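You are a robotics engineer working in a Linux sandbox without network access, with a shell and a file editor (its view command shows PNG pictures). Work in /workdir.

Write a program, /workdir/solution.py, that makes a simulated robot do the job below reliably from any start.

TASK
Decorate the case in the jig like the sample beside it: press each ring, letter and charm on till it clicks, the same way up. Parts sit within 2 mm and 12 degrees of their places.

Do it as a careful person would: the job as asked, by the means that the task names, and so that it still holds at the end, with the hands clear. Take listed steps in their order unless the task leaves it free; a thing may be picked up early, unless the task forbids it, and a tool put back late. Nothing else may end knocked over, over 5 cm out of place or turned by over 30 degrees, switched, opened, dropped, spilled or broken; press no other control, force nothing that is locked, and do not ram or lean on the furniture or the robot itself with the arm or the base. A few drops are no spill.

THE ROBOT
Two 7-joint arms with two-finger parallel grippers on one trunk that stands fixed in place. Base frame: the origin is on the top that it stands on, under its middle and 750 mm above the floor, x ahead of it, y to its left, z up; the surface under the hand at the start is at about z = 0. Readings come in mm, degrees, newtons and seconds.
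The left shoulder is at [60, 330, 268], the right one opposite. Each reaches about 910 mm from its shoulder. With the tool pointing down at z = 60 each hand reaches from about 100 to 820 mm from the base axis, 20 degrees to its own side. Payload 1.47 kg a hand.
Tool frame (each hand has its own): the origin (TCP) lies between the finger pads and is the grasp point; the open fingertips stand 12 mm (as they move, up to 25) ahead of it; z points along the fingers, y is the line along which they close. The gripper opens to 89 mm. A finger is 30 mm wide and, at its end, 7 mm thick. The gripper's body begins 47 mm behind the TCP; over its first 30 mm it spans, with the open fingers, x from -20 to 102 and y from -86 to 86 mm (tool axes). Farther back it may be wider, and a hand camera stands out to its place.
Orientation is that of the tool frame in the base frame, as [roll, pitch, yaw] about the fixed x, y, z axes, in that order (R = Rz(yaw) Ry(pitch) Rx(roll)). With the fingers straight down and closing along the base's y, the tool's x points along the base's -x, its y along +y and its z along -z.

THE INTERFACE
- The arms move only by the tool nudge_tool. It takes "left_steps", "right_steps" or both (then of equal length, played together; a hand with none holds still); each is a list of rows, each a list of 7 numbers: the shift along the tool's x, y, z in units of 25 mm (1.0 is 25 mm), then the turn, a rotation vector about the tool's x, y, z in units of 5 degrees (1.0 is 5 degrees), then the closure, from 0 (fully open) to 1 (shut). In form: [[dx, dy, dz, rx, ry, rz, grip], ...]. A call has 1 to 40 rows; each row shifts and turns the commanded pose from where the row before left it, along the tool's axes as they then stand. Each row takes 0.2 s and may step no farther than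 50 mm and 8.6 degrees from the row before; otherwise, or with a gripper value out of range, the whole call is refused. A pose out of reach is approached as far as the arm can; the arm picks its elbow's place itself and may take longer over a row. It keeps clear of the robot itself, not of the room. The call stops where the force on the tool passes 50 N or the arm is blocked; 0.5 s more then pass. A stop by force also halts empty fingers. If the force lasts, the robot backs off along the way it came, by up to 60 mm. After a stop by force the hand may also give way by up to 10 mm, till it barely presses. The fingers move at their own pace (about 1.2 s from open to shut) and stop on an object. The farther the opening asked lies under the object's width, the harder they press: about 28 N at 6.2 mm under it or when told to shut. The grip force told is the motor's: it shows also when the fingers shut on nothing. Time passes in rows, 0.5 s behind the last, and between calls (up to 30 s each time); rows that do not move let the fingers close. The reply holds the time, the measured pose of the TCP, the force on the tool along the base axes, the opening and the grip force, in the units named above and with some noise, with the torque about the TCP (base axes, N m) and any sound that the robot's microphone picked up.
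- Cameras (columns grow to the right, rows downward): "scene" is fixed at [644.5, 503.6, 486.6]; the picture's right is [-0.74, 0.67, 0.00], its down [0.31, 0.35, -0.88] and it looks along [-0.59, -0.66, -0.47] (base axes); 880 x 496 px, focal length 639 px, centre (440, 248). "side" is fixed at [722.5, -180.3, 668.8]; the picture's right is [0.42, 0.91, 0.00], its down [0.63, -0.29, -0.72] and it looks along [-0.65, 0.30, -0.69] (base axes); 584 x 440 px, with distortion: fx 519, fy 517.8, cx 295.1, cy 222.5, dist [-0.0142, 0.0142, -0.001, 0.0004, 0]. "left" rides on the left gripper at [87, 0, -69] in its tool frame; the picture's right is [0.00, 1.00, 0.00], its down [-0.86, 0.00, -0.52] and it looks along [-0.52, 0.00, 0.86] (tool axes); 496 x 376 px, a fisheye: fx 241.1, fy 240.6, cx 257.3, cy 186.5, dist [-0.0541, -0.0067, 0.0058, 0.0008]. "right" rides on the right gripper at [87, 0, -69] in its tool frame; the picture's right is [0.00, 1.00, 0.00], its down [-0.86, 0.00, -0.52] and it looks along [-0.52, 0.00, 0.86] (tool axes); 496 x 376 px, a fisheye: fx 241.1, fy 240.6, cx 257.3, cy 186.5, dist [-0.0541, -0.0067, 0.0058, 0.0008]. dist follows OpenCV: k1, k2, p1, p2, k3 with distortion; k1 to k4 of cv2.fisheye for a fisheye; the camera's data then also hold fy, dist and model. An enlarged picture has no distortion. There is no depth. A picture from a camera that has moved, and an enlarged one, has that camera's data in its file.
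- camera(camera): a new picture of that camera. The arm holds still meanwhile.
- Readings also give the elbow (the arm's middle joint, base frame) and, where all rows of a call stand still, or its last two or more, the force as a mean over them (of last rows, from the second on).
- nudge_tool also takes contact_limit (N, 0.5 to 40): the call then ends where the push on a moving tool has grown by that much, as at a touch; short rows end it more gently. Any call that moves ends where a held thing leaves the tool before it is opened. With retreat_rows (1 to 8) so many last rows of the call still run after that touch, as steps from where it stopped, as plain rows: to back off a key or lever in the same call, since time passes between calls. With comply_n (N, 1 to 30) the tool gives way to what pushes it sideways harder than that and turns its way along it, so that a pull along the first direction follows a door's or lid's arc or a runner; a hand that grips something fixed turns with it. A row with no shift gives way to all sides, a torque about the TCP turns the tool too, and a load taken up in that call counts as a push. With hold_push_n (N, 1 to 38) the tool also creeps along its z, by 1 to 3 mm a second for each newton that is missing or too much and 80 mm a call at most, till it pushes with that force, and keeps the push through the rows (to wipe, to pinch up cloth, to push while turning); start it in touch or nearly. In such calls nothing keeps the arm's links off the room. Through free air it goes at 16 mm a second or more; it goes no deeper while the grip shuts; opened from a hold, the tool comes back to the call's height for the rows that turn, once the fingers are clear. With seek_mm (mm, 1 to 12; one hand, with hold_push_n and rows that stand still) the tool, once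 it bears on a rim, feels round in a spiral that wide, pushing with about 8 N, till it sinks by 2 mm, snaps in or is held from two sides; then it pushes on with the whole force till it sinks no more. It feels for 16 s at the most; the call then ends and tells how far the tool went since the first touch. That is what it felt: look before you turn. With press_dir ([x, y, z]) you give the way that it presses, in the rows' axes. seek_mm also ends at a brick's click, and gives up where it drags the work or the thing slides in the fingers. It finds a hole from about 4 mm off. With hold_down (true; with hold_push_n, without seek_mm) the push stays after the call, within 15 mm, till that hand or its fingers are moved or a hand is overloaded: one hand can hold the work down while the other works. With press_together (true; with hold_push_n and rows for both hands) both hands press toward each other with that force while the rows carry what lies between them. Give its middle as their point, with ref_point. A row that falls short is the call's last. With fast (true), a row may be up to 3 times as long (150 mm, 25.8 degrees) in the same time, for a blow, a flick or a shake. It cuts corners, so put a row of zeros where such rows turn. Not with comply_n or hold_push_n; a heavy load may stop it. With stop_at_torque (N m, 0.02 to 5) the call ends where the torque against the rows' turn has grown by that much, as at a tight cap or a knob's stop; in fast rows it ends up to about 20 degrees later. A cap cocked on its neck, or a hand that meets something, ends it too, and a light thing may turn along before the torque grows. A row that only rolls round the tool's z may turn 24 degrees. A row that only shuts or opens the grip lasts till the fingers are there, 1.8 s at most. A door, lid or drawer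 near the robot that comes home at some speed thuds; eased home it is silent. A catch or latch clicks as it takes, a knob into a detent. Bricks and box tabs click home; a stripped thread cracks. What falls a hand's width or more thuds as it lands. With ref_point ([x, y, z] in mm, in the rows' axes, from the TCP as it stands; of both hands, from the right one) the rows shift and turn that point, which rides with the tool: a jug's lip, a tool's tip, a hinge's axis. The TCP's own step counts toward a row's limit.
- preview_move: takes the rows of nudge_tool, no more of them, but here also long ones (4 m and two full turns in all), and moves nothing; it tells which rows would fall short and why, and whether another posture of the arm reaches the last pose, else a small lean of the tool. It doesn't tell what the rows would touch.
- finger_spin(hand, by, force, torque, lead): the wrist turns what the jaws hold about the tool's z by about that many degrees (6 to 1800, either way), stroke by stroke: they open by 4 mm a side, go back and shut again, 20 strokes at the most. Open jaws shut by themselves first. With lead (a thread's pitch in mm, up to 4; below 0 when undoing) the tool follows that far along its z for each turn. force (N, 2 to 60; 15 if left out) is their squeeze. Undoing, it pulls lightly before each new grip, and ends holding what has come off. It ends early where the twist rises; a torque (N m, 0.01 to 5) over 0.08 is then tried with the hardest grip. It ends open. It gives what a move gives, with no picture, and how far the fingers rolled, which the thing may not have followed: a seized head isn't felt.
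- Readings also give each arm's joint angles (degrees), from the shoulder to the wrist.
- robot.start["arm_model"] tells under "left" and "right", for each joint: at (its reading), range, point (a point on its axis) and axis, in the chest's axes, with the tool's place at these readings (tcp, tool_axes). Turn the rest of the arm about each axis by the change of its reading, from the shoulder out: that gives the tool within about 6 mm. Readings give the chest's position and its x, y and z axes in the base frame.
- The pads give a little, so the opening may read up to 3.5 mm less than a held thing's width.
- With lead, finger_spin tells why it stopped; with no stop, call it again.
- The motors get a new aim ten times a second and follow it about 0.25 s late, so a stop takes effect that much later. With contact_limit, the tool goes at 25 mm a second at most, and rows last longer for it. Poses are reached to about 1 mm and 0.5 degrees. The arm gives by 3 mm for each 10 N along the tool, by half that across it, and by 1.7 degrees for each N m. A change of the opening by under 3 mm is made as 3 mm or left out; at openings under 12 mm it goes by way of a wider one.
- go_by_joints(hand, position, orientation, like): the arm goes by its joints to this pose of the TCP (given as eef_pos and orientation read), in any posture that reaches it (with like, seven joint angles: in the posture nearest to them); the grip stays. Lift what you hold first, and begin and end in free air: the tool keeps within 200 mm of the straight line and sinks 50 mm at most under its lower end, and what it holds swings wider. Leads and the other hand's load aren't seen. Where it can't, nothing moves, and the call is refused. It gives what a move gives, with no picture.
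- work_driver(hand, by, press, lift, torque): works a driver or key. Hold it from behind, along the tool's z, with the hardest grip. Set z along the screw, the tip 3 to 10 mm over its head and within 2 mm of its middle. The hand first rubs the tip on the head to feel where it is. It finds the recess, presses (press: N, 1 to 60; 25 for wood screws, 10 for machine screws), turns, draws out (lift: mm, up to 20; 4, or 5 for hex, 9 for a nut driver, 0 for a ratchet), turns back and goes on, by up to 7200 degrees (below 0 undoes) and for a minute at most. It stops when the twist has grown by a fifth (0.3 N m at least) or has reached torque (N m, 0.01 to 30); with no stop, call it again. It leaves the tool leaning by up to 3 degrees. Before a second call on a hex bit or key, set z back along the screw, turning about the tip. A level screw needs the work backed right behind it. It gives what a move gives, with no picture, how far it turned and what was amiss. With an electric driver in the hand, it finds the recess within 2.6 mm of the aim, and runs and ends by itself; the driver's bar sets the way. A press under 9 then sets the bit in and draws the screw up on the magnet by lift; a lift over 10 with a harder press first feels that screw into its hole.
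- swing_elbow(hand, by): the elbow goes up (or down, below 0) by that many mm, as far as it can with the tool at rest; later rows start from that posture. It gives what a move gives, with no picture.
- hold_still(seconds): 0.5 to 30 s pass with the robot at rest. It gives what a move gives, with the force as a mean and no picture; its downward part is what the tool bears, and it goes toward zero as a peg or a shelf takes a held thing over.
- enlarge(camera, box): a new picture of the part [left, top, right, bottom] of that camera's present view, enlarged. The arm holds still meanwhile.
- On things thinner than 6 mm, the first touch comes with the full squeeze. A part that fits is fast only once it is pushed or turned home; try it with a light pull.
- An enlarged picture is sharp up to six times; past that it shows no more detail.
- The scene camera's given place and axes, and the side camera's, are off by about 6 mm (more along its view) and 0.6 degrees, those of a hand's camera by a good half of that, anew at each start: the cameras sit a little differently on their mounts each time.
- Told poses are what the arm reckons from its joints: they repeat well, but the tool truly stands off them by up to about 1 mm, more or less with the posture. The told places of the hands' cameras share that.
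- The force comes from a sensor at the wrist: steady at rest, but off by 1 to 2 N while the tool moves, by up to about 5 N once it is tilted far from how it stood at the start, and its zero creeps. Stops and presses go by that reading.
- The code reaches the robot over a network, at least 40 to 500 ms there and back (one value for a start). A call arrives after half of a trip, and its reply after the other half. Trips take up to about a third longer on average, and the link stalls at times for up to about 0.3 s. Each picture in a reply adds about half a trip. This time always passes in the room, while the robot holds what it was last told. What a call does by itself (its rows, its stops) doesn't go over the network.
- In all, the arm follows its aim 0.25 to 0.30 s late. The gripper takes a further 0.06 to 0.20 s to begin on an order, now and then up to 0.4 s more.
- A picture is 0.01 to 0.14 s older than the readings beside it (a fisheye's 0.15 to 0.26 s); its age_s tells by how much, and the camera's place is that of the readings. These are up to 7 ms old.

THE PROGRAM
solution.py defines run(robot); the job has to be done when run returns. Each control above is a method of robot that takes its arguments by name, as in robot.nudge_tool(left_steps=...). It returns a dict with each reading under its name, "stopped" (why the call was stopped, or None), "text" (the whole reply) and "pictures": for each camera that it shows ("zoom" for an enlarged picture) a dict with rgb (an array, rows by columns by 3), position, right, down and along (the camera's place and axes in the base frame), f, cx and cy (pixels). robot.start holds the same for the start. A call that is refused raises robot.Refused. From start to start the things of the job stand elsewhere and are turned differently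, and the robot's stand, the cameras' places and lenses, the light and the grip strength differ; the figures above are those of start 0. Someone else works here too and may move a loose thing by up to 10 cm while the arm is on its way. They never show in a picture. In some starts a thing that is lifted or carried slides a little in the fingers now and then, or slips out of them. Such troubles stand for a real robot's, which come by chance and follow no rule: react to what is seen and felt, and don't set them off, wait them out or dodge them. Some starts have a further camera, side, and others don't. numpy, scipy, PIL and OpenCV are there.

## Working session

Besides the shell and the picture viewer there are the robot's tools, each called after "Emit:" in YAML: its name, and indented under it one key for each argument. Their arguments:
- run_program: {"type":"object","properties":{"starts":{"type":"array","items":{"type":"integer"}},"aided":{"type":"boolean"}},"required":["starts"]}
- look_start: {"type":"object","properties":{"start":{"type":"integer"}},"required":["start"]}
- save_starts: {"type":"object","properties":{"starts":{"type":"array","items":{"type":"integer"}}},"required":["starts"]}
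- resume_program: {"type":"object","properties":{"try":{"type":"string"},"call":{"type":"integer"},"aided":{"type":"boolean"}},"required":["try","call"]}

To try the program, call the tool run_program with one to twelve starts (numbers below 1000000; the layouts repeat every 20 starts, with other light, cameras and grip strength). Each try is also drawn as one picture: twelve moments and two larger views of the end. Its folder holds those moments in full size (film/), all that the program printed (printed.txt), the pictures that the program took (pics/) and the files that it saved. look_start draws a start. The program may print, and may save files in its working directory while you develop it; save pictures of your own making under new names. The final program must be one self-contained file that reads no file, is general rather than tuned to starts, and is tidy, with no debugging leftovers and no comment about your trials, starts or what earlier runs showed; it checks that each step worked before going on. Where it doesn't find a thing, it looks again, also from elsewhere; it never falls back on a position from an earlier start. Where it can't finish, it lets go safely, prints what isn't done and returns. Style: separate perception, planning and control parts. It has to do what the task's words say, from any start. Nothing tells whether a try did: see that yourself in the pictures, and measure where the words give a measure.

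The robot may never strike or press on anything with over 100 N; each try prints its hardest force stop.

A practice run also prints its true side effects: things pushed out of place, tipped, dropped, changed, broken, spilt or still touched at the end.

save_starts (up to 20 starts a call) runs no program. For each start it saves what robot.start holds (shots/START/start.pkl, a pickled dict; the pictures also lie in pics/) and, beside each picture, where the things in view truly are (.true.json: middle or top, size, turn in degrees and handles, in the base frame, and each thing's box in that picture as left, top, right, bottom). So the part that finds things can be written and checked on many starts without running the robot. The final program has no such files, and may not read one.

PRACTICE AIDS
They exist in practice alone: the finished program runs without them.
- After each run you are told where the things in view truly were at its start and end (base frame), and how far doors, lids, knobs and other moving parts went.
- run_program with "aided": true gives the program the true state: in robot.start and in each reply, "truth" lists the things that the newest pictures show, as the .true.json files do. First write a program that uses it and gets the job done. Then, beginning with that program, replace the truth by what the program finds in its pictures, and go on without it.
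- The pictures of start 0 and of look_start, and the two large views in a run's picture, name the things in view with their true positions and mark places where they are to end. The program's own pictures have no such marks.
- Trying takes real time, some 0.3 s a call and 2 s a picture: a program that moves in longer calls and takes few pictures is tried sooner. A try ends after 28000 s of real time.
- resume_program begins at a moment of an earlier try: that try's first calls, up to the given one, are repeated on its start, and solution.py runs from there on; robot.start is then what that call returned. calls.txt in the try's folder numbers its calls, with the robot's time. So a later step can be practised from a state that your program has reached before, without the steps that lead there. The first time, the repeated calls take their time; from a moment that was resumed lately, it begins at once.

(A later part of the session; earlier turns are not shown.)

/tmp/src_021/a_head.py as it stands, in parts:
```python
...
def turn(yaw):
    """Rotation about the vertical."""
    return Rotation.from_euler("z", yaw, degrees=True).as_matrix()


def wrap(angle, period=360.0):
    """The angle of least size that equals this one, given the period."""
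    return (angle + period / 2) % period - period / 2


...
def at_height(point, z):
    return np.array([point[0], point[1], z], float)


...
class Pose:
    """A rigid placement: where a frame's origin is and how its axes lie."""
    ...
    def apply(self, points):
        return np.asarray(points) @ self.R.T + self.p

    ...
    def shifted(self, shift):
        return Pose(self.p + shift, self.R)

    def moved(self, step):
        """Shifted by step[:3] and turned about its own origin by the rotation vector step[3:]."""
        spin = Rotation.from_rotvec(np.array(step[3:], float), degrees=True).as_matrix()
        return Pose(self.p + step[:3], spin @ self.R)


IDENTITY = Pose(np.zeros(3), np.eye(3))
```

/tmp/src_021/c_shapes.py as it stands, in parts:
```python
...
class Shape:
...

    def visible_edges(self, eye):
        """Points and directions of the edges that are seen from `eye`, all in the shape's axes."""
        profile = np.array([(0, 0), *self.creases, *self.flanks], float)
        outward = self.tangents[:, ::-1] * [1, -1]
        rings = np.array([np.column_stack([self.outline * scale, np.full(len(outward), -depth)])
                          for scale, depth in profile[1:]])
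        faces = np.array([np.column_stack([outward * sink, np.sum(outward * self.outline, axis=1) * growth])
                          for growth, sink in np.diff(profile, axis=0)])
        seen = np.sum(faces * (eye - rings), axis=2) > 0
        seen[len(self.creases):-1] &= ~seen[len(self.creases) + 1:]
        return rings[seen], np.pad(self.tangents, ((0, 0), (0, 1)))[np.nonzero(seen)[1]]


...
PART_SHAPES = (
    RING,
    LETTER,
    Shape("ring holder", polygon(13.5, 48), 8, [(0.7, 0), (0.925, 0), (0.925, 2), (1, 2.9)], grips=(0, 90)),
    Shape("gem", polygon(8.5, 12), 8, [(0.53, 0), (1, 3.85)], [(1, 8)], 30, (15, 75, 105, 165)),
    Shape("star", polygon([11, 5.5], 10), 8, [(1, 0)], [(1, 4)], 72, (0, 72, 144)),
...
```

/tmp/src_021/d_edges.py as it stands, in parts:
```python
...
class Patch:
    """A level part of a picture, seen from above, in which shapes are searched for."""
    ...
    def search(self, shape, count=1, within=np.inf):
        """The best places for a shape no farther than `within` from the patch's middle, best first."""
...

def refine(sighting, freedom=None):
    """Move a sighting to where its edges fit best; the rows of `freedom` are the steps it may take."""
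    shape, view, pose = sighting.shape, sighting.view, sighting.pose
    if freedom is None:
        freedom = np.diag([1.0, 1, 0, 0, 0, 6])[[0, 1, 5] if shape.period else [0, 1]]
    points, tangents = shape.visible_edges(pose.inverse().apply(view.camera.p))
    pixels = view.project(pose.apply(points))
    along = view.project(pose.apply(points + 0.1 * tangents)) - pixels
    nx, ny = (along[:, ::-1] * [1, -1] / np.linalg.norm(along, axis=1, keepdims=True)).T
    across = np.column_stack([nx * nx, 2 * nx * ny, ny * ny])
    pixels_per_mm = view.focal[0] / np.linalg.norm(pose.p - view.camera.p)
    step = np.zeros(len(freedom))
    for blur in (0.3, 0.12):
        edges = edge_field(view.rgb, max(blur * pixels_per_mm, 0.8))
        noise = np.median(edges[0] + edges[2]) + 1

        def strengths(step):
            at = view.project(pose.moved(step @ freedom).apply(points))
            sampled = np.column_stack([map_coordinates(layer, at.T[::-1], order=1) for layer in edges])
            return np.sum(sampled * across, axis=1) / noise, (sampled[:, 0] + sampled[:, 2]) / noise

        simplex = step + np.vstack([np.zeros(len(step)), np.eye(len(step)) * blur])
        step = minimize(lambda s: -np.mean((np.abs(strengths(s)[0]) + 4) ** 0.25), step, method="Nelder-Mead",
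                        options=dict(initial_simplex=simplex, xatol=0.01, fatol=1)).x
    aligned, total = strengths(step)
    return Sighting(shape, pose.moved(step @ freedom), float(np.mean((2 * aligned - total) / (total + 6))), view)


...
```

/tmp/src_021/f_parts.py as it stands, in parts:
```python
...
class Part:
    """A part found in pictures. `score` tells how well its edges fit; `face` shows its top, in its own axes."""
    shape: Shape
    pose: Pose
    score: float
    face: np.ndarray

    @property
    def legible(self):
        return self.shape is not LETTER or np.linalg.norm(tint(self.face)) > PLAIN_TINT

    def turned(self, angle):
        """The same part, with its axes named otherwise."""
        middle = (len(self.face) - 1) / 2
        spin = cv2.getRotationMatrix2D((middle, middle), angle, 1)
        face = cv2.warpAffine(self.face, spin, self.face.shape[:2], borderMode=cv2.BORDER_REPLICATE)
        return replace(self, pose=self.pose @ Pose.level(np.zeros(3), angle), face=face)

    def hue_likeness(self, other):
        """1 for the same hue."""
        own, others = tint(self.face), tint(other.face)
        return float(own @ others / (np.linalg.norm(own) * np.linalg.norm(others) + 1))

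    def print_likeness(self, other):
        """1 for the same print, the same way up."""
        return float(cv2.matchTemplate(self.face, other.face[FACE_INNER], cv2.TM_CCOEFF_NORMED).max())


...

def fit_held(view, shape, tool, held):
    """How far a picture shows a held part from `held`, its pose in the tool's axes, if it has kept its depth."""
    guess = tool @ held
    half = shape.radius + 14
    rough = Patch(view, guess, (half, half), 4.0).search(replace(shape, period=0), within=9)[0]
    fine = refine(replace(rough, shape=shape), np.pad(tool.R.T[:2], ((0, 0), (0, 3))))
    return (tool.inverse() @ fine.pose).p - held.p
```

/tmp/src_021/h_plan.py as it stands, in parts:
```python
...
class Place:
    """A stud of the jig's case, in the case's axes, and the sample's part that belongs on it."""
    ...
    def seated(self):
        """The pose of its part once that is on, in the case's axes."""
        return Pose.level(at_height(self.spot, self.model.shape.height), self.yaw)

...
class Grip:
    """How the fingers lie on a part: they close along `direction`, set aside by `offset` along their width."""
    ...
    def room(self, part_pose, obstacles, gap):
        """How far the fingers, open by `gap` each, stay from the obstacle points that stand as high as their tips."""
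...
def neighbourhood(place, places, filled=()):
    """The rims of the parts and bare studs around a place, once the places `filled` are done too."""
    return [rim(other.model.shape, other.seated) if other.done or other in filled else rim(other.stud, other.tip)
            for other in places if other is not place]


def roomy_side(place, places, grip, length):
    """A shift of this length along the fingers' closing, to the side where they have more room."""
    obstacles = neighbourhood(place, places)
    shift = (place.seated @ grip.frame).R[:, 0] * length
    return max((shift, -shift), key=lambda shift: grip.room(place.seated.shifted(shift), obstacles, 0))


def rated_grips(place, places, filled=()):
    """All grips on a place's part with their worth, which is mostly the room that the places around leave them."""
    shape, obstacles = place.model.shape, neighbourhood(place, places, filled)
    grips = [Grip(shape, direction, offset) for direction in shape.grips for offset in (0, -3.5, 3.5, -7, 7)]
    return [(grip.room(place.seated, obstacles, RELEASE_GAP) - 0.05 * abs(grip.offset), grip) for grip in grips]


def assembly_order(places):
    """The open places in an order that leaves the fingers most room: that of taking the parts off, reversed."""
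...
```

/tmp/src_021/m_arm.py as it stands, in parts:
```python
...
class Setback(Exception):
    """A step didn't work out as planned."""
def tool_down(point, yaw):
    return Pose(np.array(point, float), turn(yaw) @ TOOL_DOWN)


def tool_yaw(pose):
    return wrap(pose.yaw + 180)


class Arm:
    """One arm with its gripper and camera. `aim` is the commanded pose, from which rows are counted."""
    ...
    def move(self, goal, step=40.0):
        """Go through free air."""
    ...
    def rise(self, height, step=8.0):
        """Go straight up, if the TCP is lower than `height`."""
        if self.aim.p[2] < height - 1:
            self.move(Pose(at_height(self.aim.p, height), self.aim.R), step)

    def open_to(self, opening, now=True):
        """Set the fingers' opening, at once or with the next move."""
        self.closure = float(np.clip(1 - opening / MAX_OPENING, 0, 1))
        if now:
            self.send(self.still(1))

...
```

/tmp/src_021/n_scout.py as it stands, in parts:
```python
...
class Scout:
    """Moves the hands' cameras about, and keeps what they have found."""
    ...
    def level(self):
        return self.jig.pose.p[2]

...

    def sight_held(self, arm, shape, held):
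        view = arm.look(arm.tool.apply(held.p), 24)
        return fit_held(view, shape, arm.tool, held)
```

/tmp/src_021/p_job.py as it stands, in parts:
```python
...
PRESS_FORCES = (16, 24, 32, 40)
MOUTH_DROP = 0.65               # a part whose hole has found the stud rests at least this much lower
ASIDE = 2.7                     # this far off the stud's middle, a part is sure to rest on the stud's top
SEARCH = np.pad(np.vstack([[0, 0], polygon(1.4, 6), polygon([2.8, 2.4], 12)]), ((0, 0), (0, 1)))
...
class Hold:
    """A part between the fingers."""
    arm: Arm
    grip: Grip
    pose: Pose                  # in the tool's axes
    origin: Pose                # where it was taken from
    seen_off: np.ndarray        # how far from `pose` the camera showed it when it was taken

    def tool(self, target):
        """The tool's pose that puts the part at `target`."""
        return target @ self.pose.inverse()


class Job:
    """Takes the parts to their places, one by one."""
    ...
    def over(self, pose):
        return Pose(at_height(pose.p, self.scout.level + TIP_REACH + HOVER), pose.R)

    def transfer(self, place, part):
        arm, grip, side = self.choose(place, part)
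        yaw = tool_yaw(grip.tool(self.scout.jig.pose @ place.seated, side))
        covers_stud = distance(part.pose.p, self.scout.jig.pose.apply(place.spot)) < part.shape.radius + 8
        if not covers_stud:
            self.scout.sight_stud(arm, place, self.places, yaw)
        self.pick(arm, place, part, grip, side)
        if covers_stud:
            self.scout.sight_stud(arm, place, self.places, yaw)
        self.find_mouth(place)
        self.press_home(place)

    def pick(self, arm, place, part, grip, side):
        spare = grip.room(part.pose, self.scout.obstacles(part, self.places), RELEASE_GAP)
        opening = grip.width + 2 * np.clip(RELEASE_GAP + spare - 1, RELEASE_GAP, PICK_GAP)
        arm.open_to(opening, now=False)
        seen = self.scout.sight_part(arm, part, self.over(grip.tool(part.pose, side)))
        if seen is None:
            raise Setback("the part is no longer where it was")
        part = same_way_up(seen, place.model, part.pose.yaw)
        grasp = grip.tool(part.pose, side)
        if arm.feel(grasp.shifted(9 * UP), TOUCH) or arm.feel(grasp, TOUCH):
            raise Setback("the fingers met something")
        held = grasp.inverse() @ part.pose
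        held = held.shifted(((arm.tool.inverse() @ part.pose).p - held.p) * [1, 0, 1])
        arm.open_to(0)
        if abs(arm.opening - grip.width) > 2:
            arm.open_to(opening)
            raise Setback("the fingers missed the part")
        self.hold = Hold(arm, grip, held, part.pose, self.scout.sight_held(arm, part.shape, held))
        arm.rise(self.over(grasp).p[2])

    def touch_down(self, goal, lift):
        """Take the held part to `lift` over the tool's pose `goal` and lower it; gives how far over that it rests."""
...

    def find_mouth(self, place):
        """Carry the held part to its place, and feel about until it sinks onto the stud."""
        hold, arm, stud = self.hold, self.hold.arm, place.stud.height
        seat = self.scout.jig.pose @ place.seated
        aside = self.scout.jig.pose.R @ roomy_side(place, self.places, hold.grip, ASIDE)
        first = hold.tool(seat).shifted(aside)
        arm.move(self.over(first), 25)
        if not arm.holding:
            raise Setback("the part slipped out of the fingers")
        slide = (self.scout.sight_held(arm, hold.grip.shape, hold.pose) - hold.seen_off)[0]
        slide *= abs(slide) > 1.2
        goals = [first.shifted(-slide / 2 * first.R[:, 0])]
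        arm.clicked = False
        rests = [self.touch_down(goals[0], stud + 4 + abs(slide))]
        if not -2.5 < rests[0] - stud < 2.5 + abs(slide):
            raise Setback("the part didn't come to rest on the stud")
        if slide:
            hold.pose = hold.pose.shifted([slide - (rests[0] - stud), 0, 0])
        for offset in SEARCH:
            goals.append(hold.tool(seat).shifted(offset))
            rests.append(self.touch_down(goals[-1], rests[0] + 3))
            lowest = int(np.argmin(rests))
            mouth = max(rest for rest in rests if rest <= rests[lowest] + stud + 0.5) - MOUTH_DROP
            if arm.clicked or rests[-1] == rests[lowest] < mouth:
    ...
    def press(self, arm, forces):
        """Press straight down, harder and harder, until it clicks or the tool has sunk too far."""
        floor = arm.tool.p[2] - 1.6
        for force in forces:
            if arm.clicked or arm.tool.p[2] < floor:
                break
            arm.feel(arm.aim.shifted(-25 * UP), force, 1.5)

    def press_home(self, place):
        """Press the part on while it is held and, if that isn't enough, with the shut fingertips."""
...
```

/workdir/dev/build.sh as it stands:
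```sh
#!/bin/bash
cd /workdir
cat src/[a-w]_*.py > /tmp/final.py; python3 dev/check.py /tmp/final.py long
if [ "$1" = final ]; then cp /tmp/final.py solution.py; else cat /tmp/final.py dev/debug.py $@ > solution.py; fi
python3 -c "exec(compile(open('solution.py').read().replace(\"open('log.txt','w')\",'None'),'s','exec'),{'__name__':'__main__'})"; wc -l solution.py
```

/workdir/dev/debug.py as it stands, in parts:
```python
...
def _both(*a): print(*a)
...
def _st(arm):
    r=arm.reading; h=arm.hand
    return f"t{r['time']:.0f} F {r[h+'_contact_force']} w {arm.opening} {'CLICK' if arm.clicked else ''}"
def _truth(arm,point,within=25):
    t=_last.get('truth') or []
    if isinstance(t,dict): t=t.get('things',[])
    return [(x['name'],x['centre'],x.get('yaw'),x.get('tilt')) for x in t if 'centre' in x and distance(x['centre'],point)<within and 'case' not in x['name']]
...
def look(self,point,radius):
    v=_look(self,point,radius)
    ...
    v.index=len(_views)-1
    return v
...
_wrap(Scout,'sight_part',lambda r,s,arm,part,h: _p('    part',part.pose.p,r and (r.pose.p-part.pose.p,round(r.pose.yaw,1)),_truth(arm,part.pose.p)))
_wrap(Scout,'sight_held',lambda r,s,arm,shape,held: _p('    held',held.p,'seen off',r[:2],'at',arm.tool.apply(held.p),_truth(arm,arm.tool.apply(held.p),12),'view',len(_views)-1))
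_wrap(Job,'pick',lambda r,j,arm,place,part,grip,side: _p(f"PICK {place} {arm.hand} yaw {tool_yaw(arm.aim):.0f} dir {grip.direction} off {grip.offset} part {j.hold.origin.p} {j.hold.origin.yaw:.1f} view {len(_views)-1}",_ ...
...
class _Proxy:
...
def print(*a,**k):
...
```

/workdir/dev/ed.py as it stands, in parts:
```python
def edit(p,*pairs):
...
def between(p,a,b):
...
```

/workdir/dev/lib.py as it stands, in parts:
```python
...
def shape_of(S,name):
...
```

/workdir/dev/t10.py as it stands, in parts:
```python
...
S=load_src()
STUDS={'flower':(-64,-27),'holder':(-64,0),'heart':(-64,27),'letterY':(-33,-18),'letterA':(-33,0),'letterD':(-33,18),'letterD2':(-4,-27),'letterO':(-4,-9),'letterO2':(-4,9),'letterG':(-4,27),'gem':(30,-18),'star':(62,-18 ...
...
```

```bash
cd /workdir && awk '/^== /{p=($0 ~ /star/)} p' runs/021_start11/log.txt | cut -c1-220; grep -n "touch" runs/021_*/log.txt | awk '{print $1}' | cut -d: -f1 | uniq -c; for r in runs/021_*; do awk '/^== /{if(n>3)print FILENAME, name, n; n=0; name=$3" "$4" "$5" "$6} /touch/{n++} END{if(n>3)print FILENAME,name,n}' $r/log.txt; done
```

```text
== the star at (54, -20) mm from the case's middle likeness 0.58 1.00 t 854
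  parked right [ 18. -49. -30. 138. -22.  86.  -1.]
    stud [ 334.49 -157.49   30.7 ] view 156
    part [ 171.7  -220.26   33.39] (array([0.43, 0.25, 0.74]), np.float64(-0.2)) [('star charm', [173.0, -219.0, 30.0], -90.0, 0)]
    held [-0.57  1.05 18.97] seen off [ 0.37 -0.32] at [ 171.87 -220.9    34.33] [('star charm', [172.0, -220.0, 30.0], -90.0, 0)] view 159
PICK the star at (54, -20) mm from the case's middle left yaw 162 dir 72 off 0 part [ 172.13 -220.01   34.13] -0.2 view 159 t881 F [-0.1, -0.2, 0.1] w 19.6 CLICK
    held [-0.57  1.05 18.97] seen off [ 0.37 -0.17] at [ 335.4  -155.01   56.43] [('star charm', [336.0, -154.0, 52.0], -90.0, 0)] view 160
    touch 5.53 err [ 0.42 -0.21] t888 F [-0.1, -0.2, 0.7] w 19.6 
>> Setback with the star at (54, -20) mm from the case's middle: the part didn't come to rest on the stud
RECOVER [ 172.6 -218.9   56.2] t898 F [0.1, -0.1, -0.1] w 23.1  view 161
inspect left [ 173. -219.   31.] t 912.5 view 164 ['star[ 171.3 -220.    35.1]0.84']
== the star at (54, -20) mm from the case's middle likeness 0.72 1.00 t 912
    stud [ 334.26 -157.29   30.7 ] view 164
    part [ 171.34 -220.04   35.09] (array([ 0.35, -0.06, -1.14]), np.float64(-0.3)) [('star charm', [172.0, -219.0, 30.0], -90.0, 0)]
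    held [ 0.04  1.05 18.26] seen off [-0.27 -0.36] at [ 171.72 -220.09   33.85] [('star charm', [173.0, -219.0, 30.0], -91.0, 0)] view 167
PICK the star at (54, -20) mm from the case's middle left yaw 90 dir 0 off 0 part [ 171.69 -220.09   33.95] -0.3 view 167 t932 F [0.1, -0.3, -0.1] w 19.6 
    held [ 0.04  1.05 18.26] seen off [-0.44 -0.4 ] at [ 336.65 -157.37   57.24] [('star charm', [337.0, -156.0, 53.0], -90.0, 0)] view 168
    touch 2.44 err [-0.01 -0.64] t941 F [-0.1, -0.5, 0.7] w 19.6 
    touch 1.04 err [ 0.49 -0.55] t945 F [0.0, 0.0, 0.8] w 19.6 
    press 16 [ 0.1 -0.3  0. ] t947 F [-0.6, 0.3, 1.7] w 19.6 
    press 24 [-0.7  0.1 -1.1] t950 F [-0.2, -0.3, 0.8] w 19.6 CLICK
     35 runs/021_start10/log.txt
     61 runs/021_start11/log.txt
     34 runs/021_start14/log.txt
     46 runs/021_start4/log.txt
     31 runs/021_start6/log.txt
     39 runs/021_start7/log.txt
     34 runs/021_start8/log.txt
     46 runs/021_start9/log.txt
runs/021_start10/log.txt flower at (-65, -26) 5
runs/021_start10/log.txt letter at (-5, -26) 4
runs/021_start11/log.txt ring holder at (-72, 4
runs/021_start11/log.txt letter at (-42, 17) 13
runs/021_start11/log.txt lens ring at (14, 10
runs/021_start11/log.txt lens ring at (56, 5
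runs/021_start11/log.txt gem at (21, -19) 8
runs/021_start14/log.txt lens ring at (68, 6
runs/021_start4/log.txt letter at (-9, 10) 18
runs/021_start7/log.txt letter at (-37, -14) 4
runs/021_start7/log.txt gem at (26, -14) 9
runs/021_start8/log.txt letter at (-2, -7) 6
runs/021_start9/log.txt flower at (-64, -23) 8
runs/021_start9/log.txt letter at (-4, -24) 10
runs/021_start9/log.txt gem at (30, -15) 4
```

```bash
cd /workdir && for r in runs/021_*; do awk '/^== /{if(n>3)print substr(FILENAME,10,8), name, s; n=0; s=""; name=$3" "$4" "$5" "$6} /touch/{n++; s=s" "$2} END{if(n>3)print FILENAME,name,s}' $r/log.txt; done; grep -h "PICK" runs/021_start4/log.txt | cut -c1-110
```

```text
start10/ flower at (-65, -26)  1.12 1.82 2.72 2.42 1.52
start10/ letter at (-5, -26)  1.53 1.43 2.43 1.63
start11/ ring holder at (-72,  3.00 2.50 3.20 2.00
start11/ letter at (-42, 17)  1.18 1.58 1.28 1.48 1.38 1.38 1.78 2.98 2.78 2.58 2.58 2.68 1.38
start11/ lens ring at (14,  2.34 1.84 2.34 2.44 2.14 1.94 2.24 2.44 3.44 1.74
start11/ lens ring at (56,  3.89 3.39 3.69 3.29 1.79
runs/021_start11/log.txt gem at (21, -19)  1.80 1.60 1.80 1.50 1.70 1.80 3.10 1.70
start14/ lens ring at (68,  3.26 2.86 3.26 3.06 2.96 1.66
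start4/l letter at (-9, 10)  2.45 1.95 2.35 2.05 2.05 2.45 2.25 2.45 2.45 2.05 2.35 1.95 2.75 2.35 3.45 2.85 2.65 2.05
start7/l letter at (-37, -14)  2.96 3.46 3.36 2.06
runs/021_start7/log.txt gem at (26, -14)  1.52 1.32 1.82 1.42 1.52 1.62 1.92 2.62 1.32
start8/l letter at (-2, -7)  1.05 1.15 2.45 2.65 1.55 1.25
start9/l flower at (-64, -23)  0.73 0.63 1.33 0.73 1.33 1.03 0.73 0.63
start9/l letter at (-4, -24)  1.49 1.09 1.49 1.09 0.99 0.89 0.89 1.29 1.99 0.69
runs/021_start9/log.txt gem at (30, -15)  2.48 1.88 2.68 1.38
PICK the letter at (-38, 1) mm from the case's middle left yaw 90 dir 0 off 0 part [270.92 -54.91  33.61] -0.1
PICK the ring holder at (-69, 1) mm from the case's middle left yaw 180 dir 90 off 0 part [220.59  -5.07  33.9
PICK the flower at (-69, -26) mm from the case's middle left yaw 120 dir 30 off -7 part [ 270.81 -219.4    33.
PICK the letter at (-38, 19) mm from the case's middle left yaw 90 dir 0 off 7 part [ 221.03 -219.59   34.26] 
PICK the letter at (-9, 10) mm from the case's middle left yaw 90 dir 0 off 0 part [ 270.94 -267.89   34.25] -
PICK the letter at (-9, -8) mm from the case's middle left yaw 90 dir 0 off -7 part [170.72  -5.42  33.98] -0.
PICK the letter at (-9, -26) mm from the case's middle left yaw 90 dir 0 off -7 part [320.7  -55.07  33.61] 0.
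PICK the letter at (-38, -17) mm from the case's middle right yaw -90 dir 0 off -7 part [ 319.72 -266.85   34.
PICK the letter at (-9, 28) mm from the case's middle left yaw 90 dir 0 off 7 part [ 221.06 -267.61   34.05] -
PICK the heart at (-69, 28) mm from the case's middle left yaw 90 dir 0 off 3.5 part [ 170.86 -267.58   33.39]
PICK the lens ring at (17, 23) mm from the case's middle left yaw 180 dir 90 off -3.5 part [220.97 -55.54  31.
PICK the lens ring at (38, 23) mm from the case's middle right yaw 180 dir 90 off -3.5 part [ 319.82 -219.51  
PICK the lens ring at (59, 22) mm from the case's middle right yaw 180 dir 90 off -3.5 part [270.5   -5.86  32
PICK the star at (57, -18) mm from the case's middle left yaw 162 dir 72 off 0 part [ 171.36 -219.57   33.76] 
PICK the gem at (25, -17) mm from the case's middle left yaw 165 dir 75 off 0 part [321.07  -5.25  34.36] -0.0
```

```bash
cd /workdir && cat > dev/t19.py <<'EOF'
from data import *
places=[]
for n,xy in STUDS.items():
    sh=shape_of(S,n)
    model=S.Part(sh,S.IDENTITY,1,None)
    places.append(S.Place(S.BOSS if 'lens' in n else S.STUD,np.array([*xy,0.])+np.array([*np.random.randn(2)*0.1,0]),model,0.))
    places[-1].name=n
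S.AMPLE_ROOM=4
while True:
    o=S.assembly_order(places)
    if not o: break
    p=o[0]
    rg=sorted(S.rated_grips(p,places),key=lambda r:-r[0])
    out=[]
    for w,g in rg[:4]:
        sh=S.roomy_side(p,places,g,3.5)
        obs=S.neighbourhood(p,places)
        out.append((g.direction,g.offset,round(w,1),round(g.room(p.seated.shifted(sh+[0,0,3]),obs,0),1)))
    print(p.name,out)
    p.done=True
EOF
python3 dev/t19.py | sed 's/np.float64//g'
```

```text
letterA [(0, 0, 4.0, 4), (0, -3.5, 3.8, 4), (0, 3.5, 3.8, 4), (0, -7, 3.6, 4)]
holder [(90, 0, (2.3), 4), (90, -3.5, (2.1), 4), (90, 3.5, (2.1), 4), (90, -7, (1.9), (3.3))]
flower [(30, -7, (1.8), (2.2)), (150, 7, (1.5), (1.9)), (30, -3.5, (-1.5), (-1.1)), (150, 3.5, (-1.8), (-1.3))]
letterO2 [(0, 0, 4.0, (3.3)), (0, -3.5, 3.8, (3.3)), (0, 3.5, 3.8, 4), (0, -7, 3.6, (3.3))]
letterO [(0, -7, (2.0), (2.3)), (0, 0, (-0.0), (-3.5)), (0, -3.5, (-0.2), (-1.2)), (0, 3.5, (-0.2), (-3.5))]
letterD [(0, 7, (2.1), (2.5)), (0, 0, (-0.2), (-3.3)), (0, -3.5, (-0.4), (-3.3)), (0, 3.5, (-0.4), (-1.0))]
letterY [(0, -7, (2.2), (2.5)), (0, 0, (-0.1), (-3.4)), (0, -3.5, (-0.3), (-1.0)), (0, 3.5, (-0.3), (-3.4))]
letterD2 [(0, -7, (2.2), (2.6)), (0, 0, (-0.0), (-3.5)), (0, -3.5, (-0.2), (-0.9)), (0, 3.5, (-0.2), (-3.5))]
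letterG [(0, 7, (2.3), (2.6)), (0, 0, (-0.1), (-3.4)), (0, -3.5, (-0.3), (-3.4)), (0, 3.5, (-0.3), (-0.9))]
heart [(0, 3.5, (3.7), (2.8)), (0, 7, 3.6, 4), (0, 0, (0.8), (-0.3)), (0, -3.5, (-1.1), (-2.3))]
lens1 [(90, -3.5, 3.8, 4), (90, -7, 3.6, 4), (90, 0, (3.4), (3.4)), (90, 3.5, (-0.3), (-0.0))]
lens2 [(90, -3.5, 3.8, (2.0)), (90, -7, 3.6, 4), (90, 0, (1.8), (-0.4)), (90, 3.5, (0.3), (-1.8))]
lens3 [(90, -3.5, 3.8, (2.1)), (90, -7, 3.6, 4), (90, 0, (1.9), (-0.4)), (90, 3.5, (0.2), (-1.9))]
star [(0, 0, 4.0, 4), (72, 0, 4.0, 4), (144, 0, 4.0, 4), (0, -3.5, 3.8, 4)]
gem [(75, 0, 4.0, 4), (105, 0, 4.0, 4), (75, 3.5, 3.8, 4), (105, 3.5, 3.8, 4)]
```

```bash
cd /workdir && grep -n " 8[56][0-9]\.[0-9]" runs/021_start7/calls.txt | cut -c1-260 | head -30
```

```text
599:599 850.0 s nudge_tool
600:600 851.2 s nudge_tool
601:601 852.3 s nudge_tool
602:602 854.0 s nudge_tool
603:603 855.2 s nudge_tool
604:604 856.3 s nudge_tool
605:605 858.3 s nudge_tool
606:606 860.4 s nudge_tool
607:607 862.9 s nudge_tool
608:608 866.0 s nudge_tool
609:609 867.7 s nudge_tool
610:610 869.4 s nudge_tool
611:611 869.7 s preview_move
```

```bash
cd /workdir && python3 - <<'EOF'
import sys; sys.path.insert(0,'dev')
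from ed import *
edit('src/c_shapes.py',
('''    def visible_edges(self, eye):''','''    @property
    def rolls(self):
        """Whether it is round enough to turn between the pads, yet not so round that this makes no difference."""
        return 0 < self.period <= 30

    def visible_edges(self, eye):'''))
edit('src/d_edges.py',
('''def refine(sighting, freedom=None):
    """Move a sighting to where its edges fit best; the rows of `freedom` are the steps it may take."""
    shape, view, pose = sighting.shape, sighting.view, sighting.pose
    if freedom is None:
        freedom = np.diag([1.0, 1, 0, 0, 0, 6])[[0, 1, 5] if shape.period else [0, 1]]
''','''def refine(sighting):
    """Shift and turn a sighting, at its height, to where its edges fit best."""
    shape, view, pose = sighting.shape, sighting.view, sighting.pose
    freedom = np.diag([1.0, 1, 0, 0, 0, 6])[[0, 1, 5] if shape.period else [0, 1]]
'''))
edit('src/f_parts.py',(between('src/f_parts.py','def fit_held',None),
'''def fit_held(view, shape, guess):
    """The shift and the turn by which a picture shows a held part away from its guessed pose."""
    half = shape.radius + 14
    sought = shape if shape.rolls else replace(shape, period=0)
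    seen = refine(Patch(view, guess, (half, half), 4.0).search(sought, within=9)[0]).pose
    return seen.p - guess.p, wrap(seen.yaw - guess.yaw, shape.period or 360)
'''))
edit('src/n_scout.py',(between('src/n_scout.py','    def sight_held',None),
'''    def sight_held(self, arm, shape, held):
        """How far a held part shows away from `held`, its pose in the tool's axes: along the pads, and in turn."""
        guess = arm.tool @ held
        shift, twist = fit_held(arm.look(guess.p, 24), shape, guess)
        return shift @ arm.tool.R[:, 0], twist
'''))
edit('src/p_job.py',
('ASIDE = 2.7 ','ASIDE = 3.5 '),
('''    seen_off: np.ndarray        # how far from `pose` the camera showed it when it was taken
''','''    seen_off: float             # how far from `pose`, along the pads, the camera showed it when it was taken
'''),
('''self.scout.sight_held(arm, part.shape, held))
''','''self.scout.sight_held(arm, part.shape, held)[0])
'''),
('''    def find_mouth(self, place):''','''    def follow_part(self):
        """Look at the held part: turn it back if it has rolled, and tell how far it has slid along the pads."""
        hold, arm = self.hold, self.hold.arm
        if not arm.holding:
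            raise Setback("the part slipped out of the fingers")
        off, twist = self.scout.sight_held(arm, hold.grip.shape, hold.pose)
        if abs(twist) > 4:
            intended = arm.aim @ hold.pose
            hold.pose = hold.pose @ Pose.level(np.zeros(3), twist)
            arm.move(hold.tool(intended))
        return off - hold.seen_off if abs(off - hold.seen_off) > 1.2 else 0.0

    def find_mouth(self, place):'''),
('''        first = hold.tool(seat).shifted(aside)
        arm.move(self.over(first), 25)
        if not arm.holding:
            raise Setback("the part slipped out of the fingers")
        slide = (self.scout.sight_held(arm, hold.grip.shape, hold.pose) - hold.seen_off)[0]
        slide *= abs(slide) > 1.2
        goals = [first.shifted(-slide / 2 * first.R[:, 0])]
        arm.clicked = False
        rests = [self.touch_down(goals[0], stud + 4 + abs(slide))]
        if not -2.5 < rests[0] - stud < 2.5 + abs(slide):
''','''        arm.move(self.over(hold.tool(seat).shifted(aside)), 25)
        slide = self.follow_part()
        goals = [hold.tool(seat).shifted(aside - slide / 2 * arm.aim.R[:, 0])]
        arm.clicked = False
        rests = [self.touch_down(goals[0], stud + 5 + abs(slide))]
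        if not -2.5 < rests[0] - stud < 3.5 + abs(slide):
'''),
('''        self.find_mouth(place)
        self.press_home(place)
''','''        self.find_mouth(place)
        if part.shape.rolls and not arm.clicked:
            self.follow_part()
        self.press_home(place)
'''))
edit('dev/debug.py',("'seen off',r[:2]","'seen off',np.array(r)"))
EOF
dev/build.sh
```

```text
unused globals []
long lines []
1414 solution.py
```

```bash
cd /workdir && cat > dev/e6.py <<'EOF'

def run(robot):
    robot=_Proxy(robot)
    r=robot._r
    st=dict(r.start)
    print(st.keys(), st['time'])
    import types
    pic=r.camera(camera='left')
    st['pictures']={'left':pic['pictures']['left']}
    st['arm_model']={'left':dict(point=[[60,330,268]],axis=[[0,0,1]]*6+[[0,0,-1]])} if 'arm_model' not in st else st['arm_model']
    robot.start=st
    arm=Arm(robot,'left'); arm.closure=1.0
    arm.mount=IDENTITY.moved(np.array([3.37,4.57,-3.13,0.32,-0.01,0.02]))
    gem=[s for s in PART_SHAPES if s.name=='gem'][0]
    job=Job.__new__(Job); job.scout=Scout(robot,None)
    held=Pose(np.array([0.09,0,18.28]),tool_down([0,0,0],165).R.T)
    job.hold=Hold(arm,Grip(gem,75,0),held,None,0.15)
    print(job.follow_part(), arm.tool.p, tool_yaw(arm.tool), _st(arm))
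    print(job.scout.sight_held(arm,gem,job.hold.pose),_truth(arm,arm.tool.p,12))
    for f in PRESS_FORCES:
        job.press(arm,[f])
        print(f,job.scout.sight_held(arm,gem,job.hold.pose),_truth(arm,arm.tool.p,12),_st(arm))
        if arm.clicked: break
    arm.open_to(arm.opening+4)
    print(job.scout.sight_held(arm,gem,job.hold.pose),_truth(arm,arm.tool.p,12))
    arm.rise(90)
    print(open('log.txt').read())
EOF
dev/build.sh dev/e6.py
```

```text
unused globals []
long lines []
1441 solution.py
```

Emit:
resume_program:
  try: "021_start7"
  call: 605
  aided: true

```text
start 7: the program ran to its end; ended at 874 s after 13 calls; force stops 0; side effects: none; picture: runs/022_start7/film.png
truly, at the start (base frame, mm): lens ring middle [271.0, -5.0, 29.0], turned -90.0 degrees; lens ring middle [221.0, -55.0, 29.0], turned -90.0 degrees; lens ring middle [321.0, -219.0, 29.0], turned -90.0 degrees; star charm middle [172.0, -219.0, 30.0], turned -90.0 degrees; gem charm middle [321.0, -5.0, 30.0], turned -90.0 degrees; red letter tile middle [221.0, -267.0, 30.0], turned -90.0 degrees; yellow letter tile middle [171.0, -5.0, 30.0], turned -90.0 degrees; yellow letter tile middle [271.0, -267.0, 30.0], turned -90.0 degrees; blue letter tile middle [321.0, -55.0, 30.0], turned -90.0 degrees; blue letter tile middle [221.0, -219.0, 30.0], turned -90.0 degrees; green letter tile middle [271.0, -55.0, 30.0], turned -90.0 degrees; orange letter tile middle [321.0, -267.0, 30.0], turned -90.0 degrees; heart charm middle [170.0, -267.0, 30.0], turned -90.0 degrees; finger ring holder middle [221.0, -5.0, 30.0], turned -90.0 degrees; flower charm middle [271.0, -219.0, 30.0], turned -90.0 degrees; print key middle [527.0, -28.0, 83.0], slid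 to -0.0 (shut 0.0, open 2.0)
truly, at the end (base frame, mm): lens ring middle [336.0, -117.0, 34.0], turned -90.0 degrees; lens ring middle [294.0, -117.0, 34.0], turned -90.0 degrees; lens ring middle [315.0, -117.0, 34.0], turned -90.0 degrees; star charm middle [335.0, -157.0, 34.0], turned -90.0 degrees; gem charm middle [302.0, -157.0, 35.0], turned -90.0 degrees; red letter tile middle [268.0, -112.0, 34.0], turned -91.0 degrees; yellow letter tile middle [268.0, -148.0, 34.0], turned -90.0 degrees; yellow letter tile middle [268.0, -130.0, 34.0], turned -90.0 degrees; blue letter tile middle [268.0, -166.0, 34.0], turned -90.0 degrees; blue letter tile middle [239.0, -121.0, 34.0], turned -90.0 degrees; green letter tile middle [239.0, -139.0, 34.0], turned -90.0 degrees; orange letter tile middle [239.0, -157.0, 34.0], turned -90.0 degrees; heart charm middle [207.0, -112.0, 34.0], turned -90.0 degrees; finger ring holder middle [208.0, -139.0, 35.0], turned -90.0 degrees; flower charm middle [208.0, -166.0, 34.0], turned -90.0 degrees; studded case middle [272.0, -139.0, 27.0], turned -90.0 degrees
truly, parts that move: print key slides from 0 (shut) to 2 (open) mm: -0 at the start, -0 to -0 on the way, -0 at the end; sealer arm turns from -20 (shut) to 0 (open) degrees: -20 at the start, -20 to -20 on the way, -20 at the end; curing lamp start key slides from 0 (shut) to 2 (open) mm: -0 at the start, -0 to -0 on the way, -0 at the end
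2063915307)) [('gem charm', [302.0, -157.0, 35.0], -90.0, 1)] t870 F [-0.3, 0.3, 1.0] w 16.7 CLICK
(np.float64(-1.465737080160025), np.float64(0.4826391125997578)) [('gem charm', [302.0, -157.0, 35.0], -90.0, 0)]
>> dict_keys(['stopped', 'text', 'time', 'left_eef_pos', 'left_orientation', 'left_contact_force', 'left_moment', 'left_grip_width', 'left_grip_force', 'left_joint angles', 'left_elbow', 'right_eef_pos', 'right_orientation', 'right_contact_force', 'right_moment', 'right_grip_width', 'right_grip_force', 'right_joint angles', 'right_elbow', "left joints allow a turn about the tool's z of", 'chest position', 'chest axes', 'stopped in row 6 (left hand)', 'truth', 'pictures', 'arm_model']) 858.3
    held [ 0.09  0.   18.28] seen off [-3.17 -9.93] at [ 302.16 -157.51   39.82] [('gem charm', [302.0, -157.0, 36.0], -100.0, 0)] view 0
>> -3.324374119164547 [ 302.1 -157.3   58.1] 175.0 t861 F [0.9, -0.4, 0.7] w 16.7 
    held [ 0.09  0.   18.28] seen off [-3.64  0.42] at [ 302.16 -157.34   39.82] [('gem charm', [301.0, -157.0, 36.0], -90.0, 0)] view 1
>> (np.float64(-3.6401520956503473), np.float64(0.4191193706975618)) [('gem charm', [301.0, -157.0, 36.0], -90.0, 0)]
    press 16 [ 0.3 -0.1  0. ] t863 F [0.3, 0.0, 1.7] w 16.7 
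    held [ 0.09  0.   18.28] seen off [-3.54  1.67] at [ 302.42 -157.43   39.82] [('gem charm', [302.0, -157.0, 36.0], -90.0, 0)] view 2
>> 16 (np.float64(-3.543126702083183), np.float64(1.670515544008289)) [('gem charm', [302.0, -157.0, 36.0], -90.0, 0)] t863 F [0.3, 0.0, 1.7] w 16.7 
    press 24 [ 0.1  0.  -0.1] t866 F [0.1, 0.3, 3.1] w 16.7 
    held [ 0.09  0.   18.28] seen off [-3.62  0.52] at [ 302.52 -157.43   39.72] [('gem charm', [302.0, -157.0, 36.0], -90.0, 0)] view 3
>> 24 (np.float64(-3.6218080204162564), np.float64(0.5216776333530966)) [('gem charm', [302.0, -157.0, 36.0], -90.0, 0)] t866 F [0.1, 0.3, 3.1] w 16.7 
    press 32 [ 0.   0.4 -1.1] t870 F [-0.3, 0.3, 1.0] w 16.7 CLICK
    held [ 0.09  0.   18.28] seen off [-3.12  2.2 ] at [ 302.49 -157.03   38.62] [('gem charm', [302.0, -157.0, 35.0], -90.0, 1)] view 4
>> 32 (np.float64(-3.1243331308617064), np.float64(2.2039972063915307)) [('gem charm', [302.0, -157.0, 35.0], -90.0, 1)] t870 F [-0.3, 0.3, 1.0] w 16.7 CLICK
    held [ 0.09  0.   18.28] seen off [-1.47  0.48] at [ 301.38 -157.13   39.32] [('gem charm', [302.0, -157.0, 35.0], -90.0, 0)] view 5
>> (np.float64(-1.465737080160025), np.float64(0.4826391125997578)) [('gem charm', [302.0, -157.0, 35.0], -90.0, 0)]
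```

```bash
cd /workdir && cat > dev/e7.py <<'EOF'

# ---- dev only: let parts fall on purpose, to practise the recovery
import os as _os
_start=int(re.search(r'start(\d+)',_os.getcwd())[1]) if re.search(r'start(\d+)',_os.getcwd()) else -1
_plans={0:{1:0.5,4:0.3,8:0.75,12:0.5},1:{2:0.4,5:1.0,9:0.25,15:0.6},2:{3:0.15,6:0.55,11:0.9,14:0.35,17:0.45}}
_count=[0]
_fm=Job.find_mouth
def find_mouth(self,place):
    _count[0]+=1
    share=_plans.get(_start,{}).get(_count[0])
    if share is not None:
        arm=self.hold.arm
        goal=self.over(self.hold.tool(self.scout.jig.pose@place.seated))
        arm.move(Pose(arm.aim.p+share*(goal.p-arm.aim.p),arm.aim.R),25)
        at=arm.tool.apply(self.hold.pose.p)
        arm.open_to(arm.opening+6); arm.open_to(0)
        arm.look(at_height(at,15),40)
        _both('DROPPED',place,at,_truth(arm,at,30))
        raise Setback('dropped on purpose')
    return _fm(self,place)
Job.find_mouth=find_mouth
_both('start',_start,_os.getcwd())
EOF
dev/build.sh dev/e7.py
```

```text
unused globals []
long lines []
start -1 /workdir
>> start -1 /workdir
1436 solution.py
```

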